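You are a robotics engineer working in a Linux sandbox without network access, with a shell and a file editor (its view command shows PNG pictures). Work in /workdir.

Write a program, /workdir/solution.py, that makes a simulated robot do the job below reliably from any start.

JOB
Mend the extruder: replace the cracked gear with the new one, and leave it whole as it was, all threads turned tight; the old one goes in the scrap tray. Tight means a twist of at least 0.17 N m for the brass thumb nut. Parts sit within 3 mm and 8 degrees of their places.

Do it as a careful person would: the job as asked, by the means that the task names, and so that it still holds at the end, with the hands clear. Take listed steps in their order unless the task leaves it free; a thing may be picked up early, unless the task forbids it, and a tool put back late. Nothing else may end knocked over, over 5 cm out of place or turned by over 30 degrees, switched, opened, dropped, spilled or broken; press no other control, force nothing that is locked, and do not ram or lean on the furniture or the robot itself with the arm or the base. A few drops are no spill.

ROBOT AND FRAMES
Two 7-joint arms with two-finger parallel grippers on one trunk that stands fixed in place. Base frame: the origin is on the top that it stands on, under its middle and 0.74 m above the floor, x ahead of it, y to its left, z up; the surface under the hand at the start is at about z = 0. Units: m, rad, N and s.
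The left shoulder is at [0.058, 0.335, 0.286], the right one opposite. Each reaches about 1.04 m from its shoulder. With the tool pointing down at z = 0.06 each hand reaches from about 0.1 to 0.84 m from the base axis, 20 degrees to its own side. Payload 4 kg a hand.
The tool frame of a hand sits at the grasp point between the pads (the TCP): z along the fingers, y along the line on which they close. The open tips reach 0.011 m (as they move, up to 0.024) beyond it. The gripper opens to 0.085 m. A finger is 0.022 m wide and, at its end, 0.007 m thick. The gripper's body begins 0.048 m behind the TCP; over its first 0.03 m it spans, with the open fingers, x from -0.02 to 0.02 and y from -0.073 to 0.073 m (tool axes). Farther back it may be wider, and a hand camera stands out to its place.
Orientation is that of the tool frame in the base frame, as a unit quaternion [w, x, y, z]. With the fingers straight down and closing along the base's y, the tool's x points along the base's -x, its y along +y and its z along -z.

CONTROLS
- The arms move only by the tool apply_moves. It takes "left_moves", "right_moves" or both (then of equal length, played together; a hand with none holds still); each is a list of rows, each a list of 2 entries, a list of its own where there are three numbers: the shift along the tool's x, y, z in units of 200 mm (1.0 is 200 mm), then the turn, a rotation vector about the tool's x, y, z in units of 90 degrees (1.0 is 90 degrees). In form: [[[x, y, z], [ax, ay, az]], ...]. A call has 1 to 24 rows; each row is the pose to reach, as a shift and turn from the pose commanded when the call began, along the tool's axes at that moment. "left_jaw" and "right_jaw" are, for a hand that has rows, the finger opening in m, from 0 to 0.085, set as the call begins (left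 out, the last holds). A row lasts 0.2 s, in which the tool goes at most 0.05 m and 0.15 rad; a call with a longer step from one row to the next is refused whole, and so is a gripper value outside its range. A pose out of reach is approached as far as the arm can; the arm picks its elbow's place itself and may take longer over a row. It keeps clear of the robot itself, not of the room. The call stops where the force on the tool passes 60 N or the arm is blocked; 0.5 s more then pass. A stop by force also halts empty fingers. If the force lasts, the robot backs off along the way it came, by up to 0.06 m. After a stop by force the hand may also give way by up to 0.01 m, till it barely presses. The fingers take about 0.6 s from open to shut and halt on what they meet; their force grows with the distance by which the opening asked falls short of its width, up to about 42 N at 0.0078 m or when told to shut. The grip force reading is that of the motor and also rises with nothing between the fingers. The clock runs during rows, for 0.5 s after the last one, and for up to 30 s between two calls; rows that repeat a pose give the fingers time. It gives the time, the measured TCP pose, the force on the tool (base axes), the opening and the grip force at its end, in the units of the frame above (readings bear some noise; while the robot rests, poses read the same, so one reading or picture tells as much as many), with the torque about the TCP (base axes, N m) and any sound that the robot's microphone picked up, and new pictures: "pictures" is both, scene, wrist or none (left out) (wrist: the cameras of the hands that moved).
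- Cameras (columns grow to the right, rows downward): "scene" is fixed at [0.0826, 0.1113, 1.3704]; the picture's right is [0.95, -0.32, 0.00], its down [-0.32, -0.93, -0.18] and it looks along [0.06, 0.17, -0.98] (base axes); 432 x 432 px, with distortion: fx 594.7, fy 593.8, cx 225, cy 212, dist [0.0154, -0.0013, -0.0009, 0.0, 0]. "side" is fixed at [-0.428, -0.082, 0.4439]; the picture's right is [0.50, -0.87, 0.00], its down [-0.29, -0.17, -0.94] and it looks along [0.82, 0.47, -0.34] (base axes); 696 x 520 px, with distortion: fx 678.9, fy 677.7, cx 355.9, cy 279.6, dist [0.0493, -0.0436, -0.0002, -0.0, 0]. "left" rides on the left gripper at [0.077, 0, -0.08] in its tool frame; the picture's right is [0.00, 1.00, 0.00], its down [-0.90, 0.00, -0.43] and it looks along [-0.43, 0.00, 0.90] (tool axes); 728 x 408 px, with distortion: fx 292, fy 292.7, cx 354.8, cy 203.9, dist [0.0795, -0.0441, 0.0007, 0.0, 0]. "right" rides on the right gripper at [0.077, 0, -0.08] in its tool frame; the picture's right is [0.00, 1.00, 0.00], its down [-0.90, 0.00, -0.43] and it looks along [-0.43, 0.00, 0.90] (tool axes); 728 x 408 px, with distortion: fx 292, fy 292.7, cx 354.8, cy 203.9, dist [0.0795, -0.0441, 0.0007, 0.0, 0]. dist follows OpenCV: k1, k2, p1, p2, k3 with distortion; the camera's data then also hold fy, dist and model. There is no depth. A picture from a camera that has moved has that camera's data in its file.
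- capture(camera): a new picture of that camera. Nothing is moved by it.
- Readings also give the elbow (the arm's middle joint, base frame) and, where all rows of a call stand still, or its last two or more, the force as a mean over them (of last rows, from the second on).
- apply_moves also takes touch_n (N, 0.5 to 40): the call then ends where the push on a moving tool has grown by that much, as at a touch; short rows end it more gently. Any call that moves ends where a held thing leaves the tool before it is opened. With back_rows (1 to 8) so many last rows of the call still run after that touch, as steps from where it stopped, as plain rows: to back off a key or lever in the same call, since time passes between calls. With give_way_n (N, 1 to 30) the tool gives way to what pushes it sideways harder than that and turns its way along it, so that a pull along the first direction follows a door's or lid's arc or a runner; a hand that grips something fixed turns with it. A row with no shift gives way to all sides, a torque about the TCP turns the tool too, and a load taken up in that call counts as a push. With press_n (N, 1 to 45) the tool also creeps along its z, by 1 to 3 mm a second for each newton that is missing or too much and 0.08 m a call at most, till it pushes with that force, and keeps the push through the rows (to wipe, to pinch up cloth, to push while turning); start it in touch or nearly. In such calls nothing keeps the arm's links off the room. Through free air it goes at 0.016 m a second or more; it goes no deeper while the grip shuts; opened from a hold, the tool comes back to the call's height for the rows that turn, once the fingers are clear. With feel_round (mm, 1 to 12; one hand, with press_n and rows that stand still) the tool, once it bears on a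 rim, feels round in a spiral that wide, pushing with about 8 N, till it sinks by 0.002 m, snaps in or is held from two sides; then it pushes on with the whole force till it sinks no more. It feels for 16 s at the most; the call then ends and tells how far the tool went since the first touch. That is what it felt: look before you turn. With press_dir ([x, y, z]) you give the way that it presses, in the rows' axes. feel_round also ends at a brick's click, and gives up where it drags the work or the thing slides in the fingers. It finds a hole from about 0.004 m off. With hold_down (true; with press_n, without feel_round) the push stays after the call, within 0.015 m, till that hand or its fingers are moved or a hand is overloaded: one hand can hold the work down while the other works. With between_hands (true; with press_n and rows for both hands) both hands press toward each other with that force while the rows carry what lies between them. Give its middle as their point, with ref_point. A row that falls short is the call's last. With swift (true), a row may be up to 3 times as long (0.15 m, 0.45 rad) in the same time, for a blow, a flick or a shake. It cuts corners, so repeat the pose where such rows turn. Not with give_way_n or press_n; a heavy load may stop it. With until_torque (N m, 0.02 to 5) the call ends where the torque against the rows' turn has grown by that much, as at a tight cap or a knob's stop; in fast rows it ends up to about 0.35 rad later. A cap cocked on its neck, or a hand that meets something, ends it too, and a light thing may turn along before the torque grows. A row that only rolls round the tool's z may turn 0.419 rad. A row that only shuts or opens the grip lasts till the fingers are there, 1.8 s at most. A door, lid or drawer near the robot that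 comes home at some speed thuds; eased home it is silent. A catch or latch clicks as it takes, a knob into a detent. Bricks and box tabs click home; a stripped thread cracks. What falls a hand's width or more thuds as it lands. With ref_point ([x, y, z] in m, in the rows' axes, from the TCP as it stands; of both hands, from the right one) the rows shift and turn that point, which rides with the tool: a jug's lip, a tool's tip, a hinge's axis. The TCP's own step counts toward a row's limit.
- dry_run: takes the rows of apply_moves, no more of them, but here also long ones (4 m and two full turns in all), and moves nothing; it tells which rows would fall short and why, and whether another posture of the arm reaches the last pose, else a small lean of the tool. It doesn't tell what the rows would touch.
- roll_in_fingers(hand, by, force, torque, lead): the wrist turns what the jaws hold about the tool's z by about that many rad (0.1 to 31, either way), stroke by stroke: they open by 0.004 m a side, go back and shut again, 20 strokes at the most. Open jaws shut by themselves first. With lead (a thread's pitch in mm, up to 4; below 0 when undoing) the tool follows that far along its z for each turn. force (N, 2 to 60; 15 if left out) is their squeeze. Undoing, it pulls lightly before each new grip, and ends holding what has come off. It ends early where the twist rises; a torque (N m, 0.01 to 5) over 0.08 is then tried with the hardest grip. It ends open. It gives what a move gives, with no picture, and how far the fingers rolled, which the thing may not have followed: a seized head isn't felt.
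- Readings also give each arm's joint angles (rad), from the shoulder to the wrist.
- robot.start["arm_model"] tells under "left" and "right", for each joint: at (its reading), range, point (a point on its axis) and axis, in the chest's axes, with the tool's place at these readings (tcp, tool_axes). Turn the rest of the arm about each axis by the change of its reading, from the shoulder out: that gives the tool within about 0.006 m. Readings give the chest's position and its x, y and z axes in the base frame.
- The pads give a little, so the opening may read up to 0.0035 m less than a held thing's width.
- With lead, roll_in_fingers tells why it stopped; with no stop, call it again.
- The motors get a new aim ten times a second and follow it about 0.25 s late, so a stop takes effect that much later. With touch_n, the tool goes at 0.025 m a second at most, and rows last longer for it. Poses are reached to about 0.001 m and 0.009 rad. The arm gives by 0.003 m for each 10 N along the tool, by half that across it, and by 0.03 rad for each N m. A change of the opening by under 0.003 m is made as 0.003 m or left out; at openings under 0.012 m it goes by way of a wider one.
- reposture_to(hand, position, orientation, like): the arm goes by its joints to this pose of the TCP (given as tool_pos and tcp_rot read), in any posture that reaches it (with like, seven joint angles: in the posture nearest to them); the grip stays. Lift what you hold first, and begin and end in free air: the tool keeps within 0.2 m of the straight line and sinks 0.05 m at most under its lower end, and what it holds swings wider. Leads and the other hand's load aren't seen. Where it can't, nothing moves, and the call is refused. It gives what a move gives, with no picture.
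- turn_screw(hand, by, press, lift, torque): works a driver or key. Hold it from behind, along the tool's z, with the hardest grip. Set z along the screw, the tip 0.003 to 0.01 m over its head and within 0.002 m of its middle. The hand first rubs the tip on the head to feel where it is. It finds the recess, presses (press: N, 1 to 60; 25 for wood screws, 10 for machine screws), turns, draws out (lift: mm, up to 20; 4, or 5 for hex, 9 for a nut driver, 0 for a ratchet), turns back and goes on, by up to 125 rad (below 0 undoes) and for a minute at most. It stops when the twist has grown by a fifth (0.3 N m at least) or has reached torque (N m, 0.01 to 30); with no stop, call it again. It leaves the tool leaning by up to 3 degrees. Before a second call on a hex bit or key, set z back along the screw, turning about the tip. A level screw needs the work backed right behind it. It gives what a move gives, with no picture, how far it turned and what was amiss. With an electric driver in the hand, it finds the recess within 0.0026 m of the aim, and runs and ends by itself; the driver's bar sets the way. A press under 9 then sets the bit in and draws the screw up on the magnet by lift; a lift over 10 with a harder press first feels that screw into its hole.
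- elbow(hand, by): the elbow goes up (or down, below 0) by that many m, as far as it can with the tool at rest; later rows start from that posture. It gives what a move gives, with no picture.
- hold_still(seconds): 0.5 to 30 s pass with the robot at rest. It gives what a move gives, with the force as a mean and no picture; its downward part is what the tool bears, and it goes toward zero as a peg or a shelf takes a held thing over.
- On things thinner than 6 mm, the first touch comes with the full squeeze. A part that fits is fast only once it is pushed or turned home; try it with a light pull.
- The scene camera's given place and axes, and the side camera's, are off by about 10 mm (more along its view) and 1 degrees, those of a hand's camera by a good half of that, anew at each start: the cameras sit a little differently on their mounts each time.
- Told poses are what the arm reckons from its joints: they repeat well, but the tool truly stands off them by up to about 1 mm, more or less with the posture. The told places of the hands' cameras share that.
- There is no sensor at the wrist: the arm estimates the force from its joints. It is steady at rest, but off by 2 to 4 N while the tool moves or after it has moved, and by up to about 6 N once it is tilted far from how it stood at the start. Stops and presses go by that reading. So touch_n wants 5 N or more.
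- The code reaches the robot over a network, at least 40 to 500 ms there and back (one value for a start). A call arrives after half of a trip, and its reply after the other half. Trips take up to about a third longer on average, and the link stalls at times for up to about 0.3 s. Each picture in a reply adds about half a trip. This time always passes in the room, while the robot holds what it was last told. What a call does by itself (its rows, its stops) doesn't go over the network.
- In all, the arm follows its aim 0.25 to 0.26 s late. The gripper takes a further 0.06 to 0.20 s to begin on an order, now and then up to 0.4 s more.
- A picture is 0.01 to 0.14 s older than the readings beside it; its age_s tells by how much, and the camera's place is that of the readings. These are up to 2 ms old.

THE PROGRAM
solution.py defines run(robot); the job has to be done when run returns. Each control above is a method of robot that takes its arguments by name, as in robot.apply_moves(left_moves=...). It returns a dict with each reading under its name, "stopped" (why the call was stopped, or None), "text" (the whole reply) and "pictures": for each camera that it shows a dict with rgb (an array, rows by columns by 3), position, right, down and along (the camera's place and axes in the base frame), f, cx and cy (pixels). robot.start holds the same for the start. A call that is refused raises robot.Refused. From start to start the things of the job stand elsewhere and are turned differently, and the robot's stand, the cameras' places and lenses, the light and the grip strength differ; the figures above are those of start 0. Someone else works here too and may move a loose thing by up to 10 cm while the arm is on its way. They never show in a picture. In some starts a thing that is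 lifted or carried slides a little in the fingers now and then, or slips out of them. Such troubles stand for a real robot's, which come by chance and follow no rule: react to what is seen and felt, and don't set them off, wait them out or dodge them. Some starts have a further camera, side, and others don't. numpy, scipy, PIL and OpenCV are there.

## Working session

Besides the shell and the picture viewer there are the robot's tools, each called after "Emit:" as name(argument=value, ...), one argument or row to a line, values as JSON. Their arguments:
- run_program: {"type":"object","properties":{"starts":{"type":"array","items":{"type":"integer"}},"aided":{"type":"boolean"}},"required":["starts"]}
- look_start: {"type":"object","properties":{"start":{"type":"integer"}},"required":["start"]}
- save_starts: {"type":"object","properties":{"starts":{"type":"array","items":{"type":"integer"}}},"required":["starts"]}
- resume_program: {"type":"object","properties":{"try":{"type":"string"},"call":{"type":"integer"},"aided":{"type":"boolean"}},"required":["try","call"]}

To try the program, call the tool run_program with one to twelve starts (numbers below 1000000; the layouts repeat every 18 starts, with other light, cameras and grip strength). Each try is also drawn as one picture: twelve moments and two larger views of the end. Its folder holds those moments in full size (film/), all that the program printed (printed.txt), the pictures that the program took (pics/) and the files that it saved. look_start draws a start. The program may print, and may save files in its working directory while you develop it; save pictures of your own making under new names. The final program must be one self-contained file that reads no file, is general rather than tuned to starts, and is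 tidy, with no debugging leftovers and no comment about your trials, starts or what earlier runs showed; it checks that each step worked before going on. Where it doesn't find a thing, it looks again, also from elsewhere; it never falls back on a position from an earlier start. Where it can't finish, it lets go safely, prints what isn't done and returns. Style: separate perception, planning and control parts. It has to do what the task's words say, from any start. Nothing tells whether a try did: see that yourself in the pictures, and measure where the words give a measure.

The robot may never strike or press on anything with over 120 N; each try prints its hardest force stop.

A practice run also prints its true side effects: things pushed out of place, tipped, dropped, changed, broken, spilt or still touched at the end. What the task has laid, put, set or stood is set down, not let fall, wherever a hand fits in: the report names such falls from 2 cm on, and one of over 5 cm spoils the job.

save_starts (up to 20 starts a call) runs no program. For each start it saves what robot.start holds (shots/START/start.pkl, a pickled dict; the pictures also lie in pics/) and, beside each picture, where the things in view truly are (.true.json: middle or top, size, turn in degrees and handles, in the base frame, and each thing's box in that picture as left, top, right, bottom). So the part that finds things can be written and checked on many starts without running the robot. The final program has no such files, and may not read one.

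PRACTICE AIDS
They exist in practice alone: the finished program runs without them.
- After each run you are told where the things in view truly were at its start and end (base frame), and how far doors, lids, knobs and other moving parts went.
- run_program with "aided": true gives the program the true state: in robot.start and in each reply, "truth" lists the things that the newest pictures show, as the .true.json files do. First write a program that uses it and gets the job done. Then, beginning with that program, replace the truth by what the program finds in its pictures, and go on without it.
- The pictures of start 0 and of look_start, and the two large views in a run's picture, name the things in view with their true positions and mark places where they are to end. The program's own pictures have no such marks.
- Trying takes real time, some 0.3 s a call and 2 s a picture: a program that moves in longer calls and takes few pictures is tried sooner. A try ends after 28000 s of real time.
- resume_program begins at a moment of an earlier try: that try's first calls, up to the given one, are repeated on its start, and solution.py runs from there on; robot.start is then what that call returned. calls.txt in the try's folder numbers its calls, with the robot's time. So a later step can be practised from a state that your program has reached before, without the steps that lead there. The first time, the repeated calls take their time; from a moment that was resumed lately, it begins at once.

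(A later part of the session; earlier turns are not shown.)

```bash
cd /workdir && ls && wc -l src/*.py
```

```text
build.sh
dev
pics
runs
shots
solution.py
src
src_024
start0
   166 src/p1_geometry.py
   119 src/p2_parts.py
   426 src/p3_perception.py
   409 src/p4_planning.py
   214 src/p5_arm.py
   413 src/p6_bench.py
   466 src/p7_job.py
  2213 total
```

```bash
cd /workdir && cat src/p1_geometry.py src/p2_parts.py
```

```text
"""Mend the extruder: exchange its cracked gear for the new one.

The file has four parts: geometry, perception, planning and control.
Lengths are in metres, angles in radians, places in the robot's base frame.
"""
import itertools
import re
from dataclasses import dataclass, replace
from functools import cached_property

import cv2
import numpy as np
from scipy import ndimage
from scipy.spatial.transform import Rotation


class Trouble(Exception):
    """A step did not work."""


# =============================================================================
# Geometry
# =============================================================================

UP = np.array([0.0, 0.0, 1.0])
DEGREE = np.pi / 180
FULL_TURN = 2 * np.pi


def heading(angle):
    return np.array([np.cos(angle), np.sin(angle), 0.0])


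def bearing(vector):
    return float(np.arctan2(vector[1], vector[0]))


def level_distance(a, b):
    return float(np.hypot(a[0] - b[0], a[1] - b[1]))


def wrap(angle, period=FULL_TURN):
    return (angle + period / 2) % period - period / 2


def turn(vector):
    return Rotation.from_rotvec(vector).as_matrix()


def turn_z(angle):
    return turn(angle * UP)


def turn_vector(matrix):
    return Rotation.from_matrix(matrix).as_rotvec()


def ramp(value, low, high):
    return np.clip((value - low) / (high - low), 0, 1)


@dataclass(frozen=True)
class Frame:
    """A place with three axes, the columns of `axes`."""
    origin: np.ndarray
    axes: np.ndarray

    @staticmethod
    def upright(origin, yaw=0.0):
        return Frame(np.array(origin, float), turn_z(yaw))

    @property
    def yaw(self):
        return bearing(self.axes[:, 0])

    @property
    def tilt(self):
        return float(np.arccos(np.clip(self.axes[2, 2], -1, 1)))

    def outward(self, points):
        return np.asarray(points) @ self.axes.T + self.origin

    def inward(self, points):
        return (np.asarray(points) - self.origin) @ self.axes

    def carry(self, local):
        return Frame(self.outward(local.origin), self.axes @ local.axes)

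    def relate(self, other):
        return Frame(self.inward(other.origin), self.axes.T @ other.axes)

    def inverse(self):
        return Frame(-self.origin @ self.axes, self.axes.T)

    def shifted(self, shift):
        return Frame(self.origin + shift, self.axes)

    def nudged(self, change):
        """Shifted and turned along and about its own axes."""
        return self.carry(Frame(np.asarray(change[:3]), turn(change[3:])))


# A line is a list of rows: a point on it, then its direction there.

def ring(radius, z, count, centre=(0.0, 0.0), phase=0.0):
    angle = phase + np.arange(count) * FULL_TURN / count
    cos, sin = np.cos(angle), np.sin(angle)
    return np.c_[centre[0] + radius * cos, centre[1] + radius * sin, np.full(count, z), -sin, cos, 0 * sin]


def stretch(start, end, z, count):
    start, step = np.r_[start, z], np.r_[np.subtract(end, start), 0]
    share = (np.arange(count)[:, None] + 0.5) / count
    return np.c_[start + share * step, np.tile(step / np.linalg.norm(step), (count, 1))]


def outline(half_x, half_y, z, count_x, count_y):
    return np.vstack([stretch((-half_x, y), (half_x, y), z, count_x) for y in (-half_y, half_y)]
                     + [stretch((x, -half_y), (x, half_y), z, count_y) for x in (-half_x, half_x)])


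def spots(centres, radius, z):
    return np.vstack([ring(radius, z, 6, centre) for centre in centres])


def lifted(line, x, z):
    return line + [x, 0, z, 0, 0, 0]


def lattice(xs, ys, zs):
    return np.stack(np.meshgrid(xs, ys, zs, indexing="ij"), -1)


@dataclass(frozen=True)
class Solid:
    """An upright block, or a cylinder if it is as long as it is wide. A hole through it is (x, y, radius)."""
    length: float
    width: float
    bottom: float
    top: float
    centre: tuple = (0.0, 0.0)
    holes: tuple = ()

    @cached_property
    def corners(self):
        if self.length == self.width:
            plan = ring(self.length / 2, 0, 20)[:, :2]
        else:
            plan = np.array(list(itertools.product((-0.5, 0.5), repeat=2))) * [self.length, self.width]
        return np.array([(*point, z) for point in plan + self.centre for z in (self.bottom, self.top)])

    @cached_property
    def mouths(self):
        """The outlines of its holes at the bottom and at the top."""
        return [np.reshape([ring(radius, z, 10, (x, y))[:, :3] for x, y, radius in self.holes], (-1, 10, 3))
                for z in (self.bottom, self.top)]

    def distance(self, points):
        plan = points[..., :2] - self.centre
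        if self.length == self.width:
            level = np.maximum(np.linalg.norm(plan, axis=-1) - self.length / 2, 0)
        else:
            level = np.linalg.norm(np.maximum(np.abs(plan) - [self.length / 2, self.width / 2], 0), axis=-1)
        return np.hypot(level, points[..., 2] - np.clip(points[..., 2], self.bottom, self.top))


# =============================================================================
# The parts. Each has its origin in the middle of its underside.
# =============================================================================

@dataclass(frozen=True, eq=False)
class Part:
    name: str
    size: tuple              # length, width, height
    period: float            # the turn after which it looks the same; 0 if round
    tones: tuple             # (tone, points that have it)
    surround: np.ndarray     # points that show the table when it stands there
    rims: np.ndarray         # edges that stand out in a picture
    solids: tuple            # what it is made of
    colour: str              # its main tone
    doubt: float = 0.45      # a search's score under which it isn't there
    width: float = 0.0       # where the fingers take it
    tip_height: float = 0.0  # of the fingertips over its underside
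    flank: tuple = ()        # the point by which it is taken when it has tipped over, and its width there
    topple: float = 62 * DEGREE  # the tilt up to which it falls back upright

    @property
    def long(self):
        return self.size[0] > self.size[1]

    @property
    def radius(self):
        length, width, _ = self.size
        return float(np.hypot(length, width) / 2) if self.long else length / 2

    @property
    def middle(self):
        return self.size[2] / 2 * UP

    def lowest(self, frame):
        return min(frame.outward(solid.corners)[:, 2].min() for solid in self.solids)


PITCH = 0.0008
STUD_X = (-0.056, 0.056)
STUD_TOP = 0.082
SHAFT_X = 0.008
SHAFT_TOP = 0.071
SCREW_X = 0.0255
PLATE_TOP = 0.038
BRIDGE_TOP = 0.072
NUT_TIGHT = 0.0715
NUT_LOOSE = 0.076
GEAR_SEAT = 0.039
FLUTES = 16
FLUTE = FULL_TURN / FLUTES
TRAY_FLOOR = 0.004

NUT_BORE = ((0, 0, 0.00265),)
NUT = Part(
    "thumb nut", (0.0238, 0.0238, 0.014), 0.0,
    tones=(("brass", np.vstack([ring(0.0055, 0.014, 8), ring(0.0095, 0.014, 12)])),
           ("pit", spots([(0, 0)], 0.0013, 0.014))),
    surround=ring(0.021, 0.007, 16),
    rims=np.vstack([ring(0.0117, 0.014, 36), ring(0.00265, 0.014, 20)]),
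    solids=(Solid(0.0236, 0.0236, 0.004, 0.014, holes=NUT_BORE), Solid(0.014, 0.014, 0, 0.004, holes=NUT_BORE)),
    colour="brass", width=0.024, tip_height=0.0035, flank=((0, 0, 0.009), 0.024))

GEAR_HOLES = ring(0.0155, 0.010, 6)[:, :2]
GEAR_WEB = np.vstack([ring(0.0155, 0.010, 6, phase=30 * DEGREE), ring(0.0215, 0.010, 18)])
GEAR_BORE = ((0, 0, 0.003),)
GEAR = Part(
    "gear", (0.056, 0.056, 0.026), 60 * DEGREE,
    tones=(("pit", spots(GEAR_HOLES, 0.002, 0.010)), ("plain", GEAR_WEB)),
    surround=ring(0.038, 0.005, 20),
    rims=np.vstack([ring(0.0037, 0.010, 14, hole) for hole in GEAR_HOLES]
                   + [ring(0.007, 0.026, 24), ring(0.003, 0.026, 14)]),
    solids=(Solid(0.055, 0.055, 0, 0.010, holes=GEAR_BORE + tuple((x, y, 0.0037) for x, y in GEAR_HOLES)),
            Solid(0.014, 0.014, 0.010, 0.026, holes=GEAR_BORE)),
    colour="tan", width=0.014, tip_height=0.0145, flank=((0, 0, 0.005), 0.056))
NEW_GEAR = replace(GEAR, name="new gear", tones=GEAR.tones + (("grey", GEAR_WEB),), colour="grey")
OLD_GEAR = replace(GEAR, name="cracked gear", tones=GEAR.tones + (("tan", GEAR_WEB),))

BRIDGE_FACE = np.vstack([stretch((-0.042, y), (0.042, y), 0.034, 10) for y in (-0.014, -0.007, 0.007, 0.014)])
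BRIDGE_RIMS = np.vstack([stretch((-0.042, y), (0.042, y), 0.034, 20) for y in (-0.018, 0.018)]
                        + [ring(0.0033, 0.034, 16, (SHAFT_X, 0))])
BRIDGE_ENDS = [(x, 0) for x in STUD_X]
BRIDGE = Part(
    "idler bridge", (0.126, 0.036, 0.034), FULL_TURN,
    tones=(("orange", np.vstack([BRIDGE_FACE, spots(BRIDGE_ENDS, 0.006, 0.034)])),
           ("pit", spots(BRIDGE_ENDS, 0.0015, 0.034))),
    surround=outline(0.082, 0.037, 0.017, 8, 3),
    rims=np.vstack([BRIDGE_RIMS] + [ring(0.0029, 0.034, 20, end) for end in BRIDGE_ENDS]),
    solids=(Solid(0.126, 0.036, 0.027, 0.034, holes=tuple((x, 0, 0.003) for x in (*STUD_X, SHAFT_X))),
            *[Solid(0.014, 0.036, 0, 0.027, end, ((*end, 0.003),)) for end in BRIDGE_ENDS]),
    colour="orange", width=0.036, tip_height=0.0195, flank=((STUD_X[0], 0, 0.008), 0.014), topple=30 * DEGREE)

EXTRUDER = Part(
    "extruder", (0.17, 0.12, 0.086), FULL_TURN,
    tones=(("orange", lifted(BRIDGE_FACE, 0, PLATE_TOP)),
           ("brass", lifted(NUT.tones[0][1], STUD_X[0], BRIDGE_TOP)),
           ("brass", lifted(NUT.tones[0][1], STUD_X[1], BRIDGE_TOP)),
           ("dark", np.vstack([stretch((-0.01, y), (0.06, y), PLATE_TOP, 8) for y in (-0.035, 0.035)]))),
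    surround=outline(0.11, 0.078, 0.01, 10, 6),
    rims=np.vstack([lifted(BRIDGE_RIMS, 0, PLATE_TOP)] + [lifted(NUT.rims, x, 0.071) for x in STUD_X]),
    solids=(Solid(0.17, 0.09, 0, 0.004), Solid(0.132, 0.085, 0, PLATE_TOP), Solid(0.024, 0.024, 0, 0.05, (-0.03, 0)),
            Solid(0.006, 0.006, 0, SHAFT_TOP, (SHAFT_X, 0)), *[Solid(0.005, 0.005, 0, STUD_TOP, end) for end in BRIDGE_ENDS],
            *[Solid(0.012, 0.03, 0, 0.063, (0.017, y)) for y in (-0.045, 0.045)]),
    colour="dark", doubt=0.15)

TRAY = Part(
    "scrap tray", (0.12, 0.11, 0.03), np.pi,
    tones=(("slate", outline(0.053, 0.048, 0.03, 8, 8)), ("slate", outline(0.041, 0.036, 0.02, 4, 4))),
    surround=outline(0.072, 0.067, 0.02, 8, 8),
    rims=outline(0.058, 0.053, 0.03, 20, 20),
    solids=(Solid(0.12, 0.11, 0, TRAY_FLOOR), *[Solid(0.12, 0.004, 0, 0.03, (0, y)) for y in (-0.053, 0.053)],
            *[Solid(0.004, 0.11, 0, 0.03, (x, 0)) for x in (-0.058, 0.058)]),
    colour="slate", doubt=0.7)


def fingertip(opening):
    """How far the fingertips reach beyond the grasp point."""
    return np.sqrt(0.057 ** 2 - (opening / 2 - 0.0053) ** 2) - 0.0322
```

```bash
cd /workdir && cat src/p3_perception.py
```

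```text
# =============================================================================
# Perception
# =============================================================================

WOOD_TINT = np.array([0.09, -0.19])
"""By how much the table's top differs from grey, in log(red/green) and log(blue/green)."""


class Camera:
    """What has been learnt about one camera: how it sits on its mount and how it shows the table."""

    def __init__(self):
        self.mount = np.zeros(6)
        self.wood = None
        self.calibrated = False

    def learn_colours(self, view):
        """The table's colour is the commonest one that has a grey to go with it."""
        colours, seen = view.sample(lattice(np.arange(-0.1, 0.6, 0.004), np.arange(-0.5, 0.6, 0.004), 0)[:, :, 0])
        colours = colours[seen & (colours[..., 2] > 4.2) & (colours[..., 2] < 5.53)]
        bins = np.arange(-0.6, 0.6, 0.01)
        counts = ndimage.gaussian_filter(np.histogram2d(colours[:, 0], colours[:, 1], (bins, bins))[0], 2)
        greys = ndimage.shift(ndimage.gaussian_filter(counts, 2), WOOD_TINT / 0.01, order=1)
        likely = np.exp(-0.5 * ((bins[:-1] - WOOD_TINT[1]) / 0.15) ** 2)
        score = counts * np.sqrt(greys + 0.002 * counts.max()) * likely
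        tint = bins[list(np.unravel_index(score.argmax(), score.shape))] + 0.005
        alike = colours[np.abs(colours[:, :2] - tint).max(1) < 0.05]
        self.wood = np.median(alike, 0) if len(alike) else np.r_[WOOD_TINT, 5.0]


class View:
    """One picture. `hand` and `opening` tell where the fingers hide it, if it is a hand camera's."""

    def __init__(self, picture, camera, hand=None, opening=0.0):
        self.camera = camera
        self.hand = hand
        axes = np.array([picture["right"], picture["down"], picture["along"]], float).T
        self.told = Frame(np.array(picture["position"], float), Rotation.from_matrix(axes).as_matrix())
        self.focus = np.array([picture["f"], picture.get("fy", picture["f"])])
        self.middle = np.array([picture["cx"], picture["cy"]])
        self.distortion = np.array(picture.get("dist", np.zeros(5)), float)
        self.rgb = cv2.GaussianBlur(np.asarray(picture["rgb"], np.float32), (0, 0), 0.6)
        light = np.log(self.rgb + 8)
        self.colours = np.dstack([light[..., 0] - light[..., 1], light[..., 2] - light[..., 1], light[..., 1]])
        self.clear = np.ones(self.rgb.shape[:2], np.uint8)
        if hand is not None:
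            self.hide_fingers(opening)

    @property
    def eye(self):
        return self.told.nudged(self.camera.mount)

    def hide_fingers(self, opening):
        tip = fingertip(opening)
        inner, outer = opening / 2 - 0.0015, opening / 2 + 0.009
        sections = [(tip + 0.001, 0.012, inner, outer), (tip - 0.04, 0.012, inner, outer + 0.006),
                    (tip - 0.045, 0.015, inner, outer + 0.02), (-0.055, 0.02, inner, 0.075)]
        for side, k in itertools.product((-1, 1), range(len(sections) - 1)):
            corners = [(x, side * y, z) for z, half, near, far in sections[k:k + 2]
                       for x in (-half, half) for y in (near, far)]
            self.paint(self.clear, self.hand.outward(corners), 0)

    def paint(self, mask, corners, value):
        if (self.eye.inward(corners)[:, 2] > 0.01).all():
            pixels = np.clip(self.project(corners), -3000, 3000)
            cv2.fillConvexPoly(mask, cv2.convexHull(np.round(pixels).astype(np.int32)), value)

    def project(self, points, eye=None):
        local = (eye or self.eye).inward(points)
        flat = local[..., :2] / np.maximum(local[..., 2:], 1e-4)
        x, y = flat[..., 0], flat[..., 1]
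        k1, k2, p1, p2, k3 = self.distortion
        square = np.minimum(x * x + y * y, 2.0)
        gain = 1 + square * (k1 + square * (k2 + square * k3))
        bent = np.stack([x * gain + 2 * p1 * x * y + p2 * (square + 2 * x * x),
                         y * gain + p1 * (square + 2 * y * y) + 2 * p2 * x * y], -1)
        return np.clip(bent * self.focus + self.middle, -1e4, 1e4)

    def pixel_size(self, point):
        return max(self.eye.inward(point)[2], 0.05) / self.focus[0]

    @staticmethod
    def read(image, pixels, mode=cv2.INTER_LINEAR):
        return cv2.remap(image, pixels.astype(np.float32), None, mode)

    def sample(self, grid):
        """The colours at a grid of points, and which of the points are in sight."""
        pixels = self.project(grid)
        return self.read(self.colours, pixels), self.read(self.clear, pixels, cv2.INTER_NEAREST) > 0

    def tone(self, name, colours, cell=None):
        """How well colours fit a named tone, from 0 to 1."""
        red, blue, light = np.moveaxis(colours - self.camera.wood.astype(np.float32), -1, 0)
        warmth = 1 + 2.04 * red - 4.3 * blue
        hue = 0.9 * red + 0.43 * blue
        redness = hue + 0.025 * (warmth - 1)
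        glare = min(0.24, 5.56 - float(self.camera.wood[2]))
        if name in ("pit", "plain"):
            span = 2 * int(0.0055 / cell) + 1
            hollow = cv2.morphologyEx(light, cv2.MORPH_BLACKHAT, cv2.getStructuringElement(cv2.MORPH_ELLIPSE, (span, span)))
            pit = ramp(hollow, 0.08, 0.45)
            return pit if name == "pit" else 1 - pit
        return {
            "wood": lambda: (ramp(warmth, 0.3, 0.55) * ramp(warmth, 3.0, 2.2) * ramp(np.abs(hue), 0.11, 0.07)
                             * ramp(light, -1.4, -1.0)),
            "orange": lambda: ramp(redness, 0.04, 0.11) * ramp(warmth, 0.7, 1.3),
            "brass": lambda: np.maximum(ramp(redness, -0.01, -0.07) * ramp(warmth, 0.7, 1.3),
                                        0.8 * ramp(light, glare - 0.08, glare)),
            "grey": lambda: ramp(warmth, 0.8, 0.45) * ramp(light, -1.0, -0.6),
            "tan": lambda: ramp(warmth, 0.5, 0.9) * ramp(hue, 0.2, 0.1),
            "slate": lambda: ramp(warmth, 0.6, 0.25) * ramp(light, 0.35, 0.1) * ramp(light, -2.0, -1.6),
            "dark": lambda: ramp(light, -0.15, -0.45),
        }[name]()


UNSEEN = 0.35
"""How well a point that is out of sight counts as fitting any tone."""


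@dataclass
class Sighting:
    frame: Frame
    score: float


def best_of(sightings):
    return max(sightings, key=lambda sighting: sighting.score)


def search(view, part, centre, reach, on_table=True, avoid=()):
    """The upright pose within `reach` of `centre`, at its height, at which the part's tones fit best.

    `avoid` lists (place, radius) where it is not to be looked for."""
    cell = max(0.7 * view.pixel_size(centre), part.radius / 50, reach / 400)
    tones = part.tones + ((("wood", part.surround),) if on_table else ())
    margin = int(max(np.hypot(points[:, 0], points[:, 1]).max() for _, points in tones) / cell) + 2
    half = int(reach / cell) + 1 + margin
    steps = np.arange(-half, half + 1) * cell
    grid = lattice(steps, steps, 0)[:, :, 0] + centre
    span = min(part.period, np.pi)
    yaws = np.arange(0, span, min(1.5 * cell / part.radius, 5 * DEGREE)) if span else np.zeros(1)

    promise = (np.linalg.norm(grid - centre, axis=-1) <= reach).astype(np.float32)
    for place, radius in avoid:
        promise *= np.linalg.norm((grid - place)[..., :2], axis=-1) > radius
    samples = {z: view.sample(grid + z * UP) for z in {points[0, 2] for _, points in tones}}
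    layers = []
    for name, points in tones:
        colours, seen = samples[points[0, 2]]
        layer = np.where(seen, view.tone(name, colours, cell), UNSEEN).astype(np.float32)
        cells = np.round([points[:, :3] @ turn_z(yaw).T / cell for yaw in yaws]).astype(int)
        kernel = np.zeros((2 * margin + 1,) * 2, np.float32)
        np.add.at(kernel, (cells[..., 0] + margin, cells[..., 1] + margin), 1 / cells[..., 0].size)
        promise *= cv2.filter2D(layer * seen, -1, kernel) + 0.01
        layers.append((layer.ravel(), cells[..., 0] * len(steps) + cells[..., 1]))

    count = min(2500, int((promise > 0).sum()))
    if not count:
        return Sighting(Frame.upright(centre), 0.0)
    places = np.argpartition(-promise.ravel(), count)[:count]
    scores = np.prod([[layer[places[:, None] + offsets].mean(1) for offsets in by_yaw] for layer, by_yaw in layers], 0)
    best_yaw, best_place = np.unravel_index(scores.argmax(), scores.shape)
    points = grid.reshape(-1, 3)[places]
    peak = ((scores[best_yaw] >= 0.95 * scores.max())
            & (np.linalg.norm(points - points[best_place], axis=1) < part.radius / 3))
    return Sighting(Frame.upright(points[peak].mean(0), yaws[best_yaw]), float(scores.max()))


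def face_bridge(view, frame, top):
    """Of the bridge's two ways round, the one with the shaft's hole and the screw where they are seen."""
    marks = spots([(SHAFT_X, 0), (SCREW_X, 0)], 0.0015, top)[:, :3]
    ways = [frame, frame.nudged([0, 0, 0, 0, 0, np.pi])]
    return min(ways, key=lambda way: view.tone("orange", view.sample(way.outward(marks)[None])[0]).sum())


def find_edges(view, rims, frame, eye, span):
    """For each point of the rims the strongest edge within `span` pixels across it."""
    points = frame.outward(rims[:, :3])
    pixels = view.project(points, eye)
    along = view.project(points + 1e-4 * rims[:, 3:] @ frame.axes.T, eye) - pixels
    across = np.c_[along[:, 1], -along[:, 0]] / (np.linalg.norm(along, axis=1, keepdims=True) + 1e-12)
    offsets = np.arange(-span - 1, span + 1.01, 0.5)
    track = pixels[:, None] + offsets[None, :, None] * across[:, None]
    profile = view.read(view.rgb, track)
    clear = view.read(view.clear, track, cv2.INTER_NEAREST)
    slope = np.linalg.norm(profile[:, 2:] - profile[:, :-2], axis=2) * clear[:, 2:] * clear[:, :-2]
    offsets = offsets[1:-1]
    peak = np.argmax((slope * np.exp(-0.5 * (offsets / span) ** 2))[:, 1:-1], 1) + 1
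    before, top, after = (slope[np.arange(len(peak)), peak + k] for k in (-1, 0, 1))
    offset = offsets[peak] + 0.25 * (before - after) / np.minimum(before - 2 * top + after, -1e-6)
    seen = clear[:, clear.shape[1] // 2 - 2:clear.shape[1] // 2 + 3].all(1)
    found = seen & (top >= before) & (top >= after) & (top > 6)
    return pixels + offset[:, None] * across, across, found, seen


# How far a thing may be expected to shift along and turn about its own axes.
ON_A_LEVEL = np.array([0.01, 0.01, 0, 0, 0, 0.2])
IN_THE_AIR = np.array([0.01, 0.01, 0.01, 0.03, 0.03, 0.2])
IN_THE_FINGERS = np.array([0.0007, 0.0005, 0.003, 0, 0.03, 0.01])
MOUNT_PLAY = np.array([0.005, 0.005, 0.007, 0.01, 0.01, 0.01])


def settle(misses, values, scatter, outlier):
    """Robust least squares on pixel misses, with a unit prior on each value."""
    for _ in range(5):
        miss = misses(values)
        slopes = np.array([(misses(values + step) - miss) / 1e-4 for step in 1e-4 * np.eye(len(values))])
        weighted = slopes / (1 + (miss / outlier) ** 2) / scatter ** 2
        values = values - np.linalg.solve(weighted @ slopes.T + np.eye(len(values)), weighted @ miss + values)
    return values


def edge_misses(view, part, frame, eye, edges):
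    pixels, across, found, _ = edges
    return ((view.project(frame.outward(part.rims[:, :3]), eye) - pixels) * across).sum(1)[found]


def share_on_edges(view, part, frame, edges, within):
    """The share of the rims in sight that lies within so many pixels of an edge."""
    close = np.abs(edge_misses(view, part, frame, view.eye, edges)) < within
    return close.sum() / max(edges[3].sum(), 0.4 * len(part.rims))


def fit(view, part, frame, play=ON_A_LEVEL, spans=(3, 2, 2), pivot=None):
    """Refines a part's pose so that its rims lie on edges; `play` is along the axes of `pivot`."""
    free, eye, pivot = np.flatnonzero(play), view.eye, pivot or frame
    local = pivot.relate(frame)

    def pose(values):
        return pivot.nudged(np.bincount(free, values, 6) * play).carry(local)

    values = np.zeros(len(free))
    for span in spans:
        edges = find_edges(view, part.rims, pose(values), eye, span)
        values = settle(lambda v: edge_misses(view, part, pose(v), eye, edges), values, 1.5, span / 4)
    return Sighting(pose(values), share_on_edges(view, part, pose(values), edges, 0.8))


def locate(view, part, centre, reach, on_table=True, avoid=()):
    """A part's pose from a hand camera's picture, or None."""
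    rough = search(view, part, centre, reach, on_table, avoid)
    if rough.score < part.doubt:
        return None
    frame = rough.frame
    if part.period == FULL_TURN:
        frame = face_bridge(view, frame, BRIDGE_TOP if part is EXTRUDER else part.size[2])
    if view.camera.calibrated:
        fine = fit(view, part, frame, spans=(4, 3, 2, 2))
    else:
        fine = fit(view, part, frame, IN_THE_AIR, (10, 6, 3, 2) if part.radius > 0.05 else (4, 3, 2, 2))
    return fine if fine.score > 0.4 else None


def sits_at(view, part, frame):
    """Whether a part is seen in this pose."""
    found = fit(view, part, frame, spans=(4, 3, 2, 2))
    return found.score > 0.35 and level_distance(found.frame.origin, frame.origin) < 0.002


def locate_in_hand(view, part, in_hand):
    """How a held part lies in the hand now, given how it lay: it may have slid down and turned between the pads."""
    pads = Frame.upright(view.hand.outward([0, 0, fingertip(part.width) - 0.005]), view.hand.yaw)
    local = pads.relate(view.hand.carry(in_hand))

    def attempt(sag, tilt):
        return fit(view, part, pads.nudged([0, 0, -sag, 0, tilt, 0]).carry(local), IN_THE_FINGERS, (3, 2, 2), pads)

    best = attempt(0, 0)
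    tries = itertools.product(np.arange(6) * 0.002, np.arange(-2, 3) * 7 * DEGREE)
    other = best_of(attempt(*start) for start in tries)
    best = other if other.score > best.score + 0.12 else best
    return Sighting(view.hand.relate(best.frame), best.score)


def glimpse(view, part, centre, reach, on_table, avoid):
    """Where within `reach` of `centre` something most like a part in any posture shows."""
    tones = tuple(tone for tone in part.tones if tone[0] != "pit") if part.tones[0][0] == part.colour else part.tones
    return search(view, replace(part, tones=tones), centre, reach, on_table, avoid)


class Patch:
    """What a view shows of a part about a point, laid out square to the line of sight."""
    PIT_WEIGHT = 1.5

    def __init__(self, view, part, centre, reach):
        self.part, self.cell = part, min(part.radius / 20, 0.0015)
        eye = view.eye
        self.range = np.linalg.norm(centre - eye.origin)
        towards = Rotation.align_vectors(centre - eye.origin, eye.axes[:, 2])[0].as_matrix()
        self.frame = Frame(eye.origin, towards @ eye.axes)
        self.half, self.play = int((1.15 * part.radius + 0.003) / self.cell), int(reach / self.cell) + 2
        steps = np.arange(-self.half - self.play, self.half + self.play + 1) * self.cell
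        colours, seen = view.sample(self.frame.outward(lattice(steps, steps, self.range)[:, :, 0].swapaxes(0, 1)))
        looks = [view.tone(part.colour, colours), self.PIT_WEIGHT * view.tone("pit", colours, self.cell)]
        self.looks = np.dstack([look * seen for look in looks]).astype(np.float32)

    def cells(self, points):
        local = self.frame.inward(points)
        return local[..., :2] / local[..., 2:] * self.range / self.cell

    def likeness(self, frame):
        """How well the part's outline and holes in this pose match, for each shift across the line of sight."""
        sketch = np.zeros((2 * self.half + 1,) * 2 + (2,), np.float32)
        height = frame.inward(self.frame.origin)[2]

        def corners(points):
            return np.round(8 * (self.cells(frame.outward(points)) + self.half)).astype(np.int32)

        for solid in sorted(self.part.solids, key=lambda solid: -abs(height - np.clip(height, solid.bottom, solid.top))):
            cv2.fillConvexPoly(sketch, cv2.convexHull(corners(solid.corners)), (1, 0), shift=3)
            for mouth in corners(solid.mouths[int(height > solid.top)]):
                cv2.fillConvexPoly(sketch, mouth, (0.5, self.PIT_WEIGHT), shift=3)
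        return cv2.matchTemplate(self.looks, cv2.GaussianBlur(sketch, (0, 0), 0.8), cv2.TM_CCOEFF_NORMED)


def all_postures(part):
    """Axes spread over all the ways in which a part can lie."""
    postures = []
    for tilt in np.arange(0, 181, 18) * DEGREE:
        for side in np.linspace(0, FULL_TURN, int(20 * abs(np.sin(tilt))) + 1, endpoint=False):
            postures += [turn(tilt * heading(side)) @ turn_z(spin)
                         for spin in np.arange(0, min(part.period, np.pi) or 0.1, 15 * DEGREE)]
    return postures


def pose_rater(views, part, centre, extent, step):
    """A function that finds the best place for a part with given axes, its middle within `extent` of `centre`."""
    shifts = lattice(*[np.arange(-round(half / step), round(half / step) + 1) * step for half in extent])
    shifts = shifts.reshape(-1, shifts.shape[2], 3)
    patches = [Patch(view, part, centre, np.linalg.norm(extent)) for view in views]
    offsets = [(patch.cells(centre + shifts) + patch.play).astype(np.float32) for patch in patches]

    def rate(axes):
        frame = Frame(centre - axes @ part.middle, axes)
        scores = sum(View.read(patch.likeness(frame), offset) for patch, offset in zip(patches, offsets)) / len(views)
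        scores = scores * ramp(part.lowest(frame) + shifts[0, :, 2], -0.02, -0.002)
        best = np.unravel_index(scores.argmax(), scores.shape)
        return Sighting(frame.shifted(shifts[best]), float(scores[best]))

    return rate


def find_posture(views, part, centres):
    """The pose of a part that lies anyhow with its middle near one of the centres, from views from several sides."""
    postures, rough = all_postures(part), []
    for centre in centres:
        rate = pose_rater(views, part, centre, (0.03, 0.03, 0.016), 0.002)
        rough += [rate(axes) for axes in postures]
    rough.sort(key=lambda sighting: -sighting.score)
    refined = []
    while rough and len(refined) < 5:
        frame = rough[0].frame
        rough = [other for other in rough if frame.relate(other.frame).tilt > 40 * DEGREE]
        rate = pose_rater(views, part, frame.outward(part.middle), (0.005,) * 3, 0.0005)
        best = rate(frame.axes)
        for step in np.array([8, 8, 4, 4, 2, 2]) * DEGREE:
            best = best_of(rate(turn(step * np.array(change)) @ best.frame.axes)
                           for change in itertools.product((0, -1, 1), repeat=3))
        refined.append(best)
    return best_of(refined)


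class Calibration:
    """Finds how a hand's camera sits on its mount from views of one part that stands on the table."""

    def __init__(self, camera, part):
        self.camera, self.part = camera, part
        self.views, self.edges = [], {}
        self.frame = None

    def add(self, view, sighting):
        """Takes in a view, with the part's pose as it alone shows it, if it does."""
        self.views.append(view)
        if sighting:
            frame = sighting.frame
            self.frame = self.frame or Frame.upright(frame.origin * [1, 1, 0], frame.yaw)
            surplus = frame.yaw - self.frame.yaw - wrap(frame.yaw - self.frame.yaw, self.part.period or 1e-9)
            self.edges[view] = find_edges(view, self.part.rims, frame.nudged([0, 0, 0, 0, 0, -surplus]), view.eye, 2)
            self.adjust((30, 3, 1))

    def adjust(self, outliers):
        start = self.frame

        def unpack(values):
            return start.nudged(np.bincount([0, 1, 5], values[:3], 6) * 2 * ON_A_LEVEL), values[3:] * MOUNT_PLAY

        def misses(values):
            frame, mount = unpack(values)
            return np.concatenate([edge_misses(view, self.part, frame, view.told.nudged(mount), edges)
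                                   for view, edges in self.edges.items()])

        values = np.r_[0, 0, 0, self.camera.mount / MOUNT_PLAY]
        for outlier in outliers:
            values = settle(misses, values, 2.5, outlier)
        self.frame, self.camera.mount = unpack(values)

    def finish(self):
        """Fits all views together, and returns whether they agree; if not, what was learnt is dropped."""
        if self.frame is not None:
            for span in (4, 3, 2, 2):
                self.edges = {view: find_edges(view, self.part.rims, self.frame, view.eye, span) for view in self.views}
                self.adjust([span / 3])
        agreeing = [share_on_edges(view, self.part, self.frame, edges, 1.2) > 0.4 for view, edges in self.edges.items()]
        self.camera.calibrated = sum(agreeing) >= max(3, len(self.views) - 2)
        if not self.camera.calibrated:
            self.camera.mount = np.zeros(6)
        return self.camera.calibrated


def flute_ripple(view, base):
    """The ripple that a nut's flutes make along its rim, as a phase at each point, and where that is in sight."""
    rims = np.array([ring(radius, NUT.size[2], 10 * FLUTES)[:, :3] for radius in np.linspace(0.0105, 0.0125, 5)])
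    colours, seen = view.sample(base + rims)
    detail = (colours - ndimage.uniform_filter1d(colours, 10, axis=1, mode="wrap")) * [1, 1, 0.5]
    wave = np.exp(1j * FLUTES * np.arctan2(rims[..., 1:2], rims[..., :1]))
    ripple = ndimage.uniform_filter1d(detail * wave, 20, axis=1, mode="wrap")
    return ripple / (np.abs(ripple) + 0.03), ndimage.minimum_filter1d(seen, 20, axis=1, mode="wrap")


def stillness(before, after, base):
    """From 1 if two views from one place show a nut's flutes alike, to -1 if it has turned by half a flute."""
    (first, seen), (second, seen_too) = flute_ripple(before, base), flute_ripple(after, base)
    first, second = first[seen & seen_too], second[seen & seen_too]
    return np.vdot(first, second).real / (np.linalg.norm(first) * np.linalg.norm(second) + 1e-9)
```

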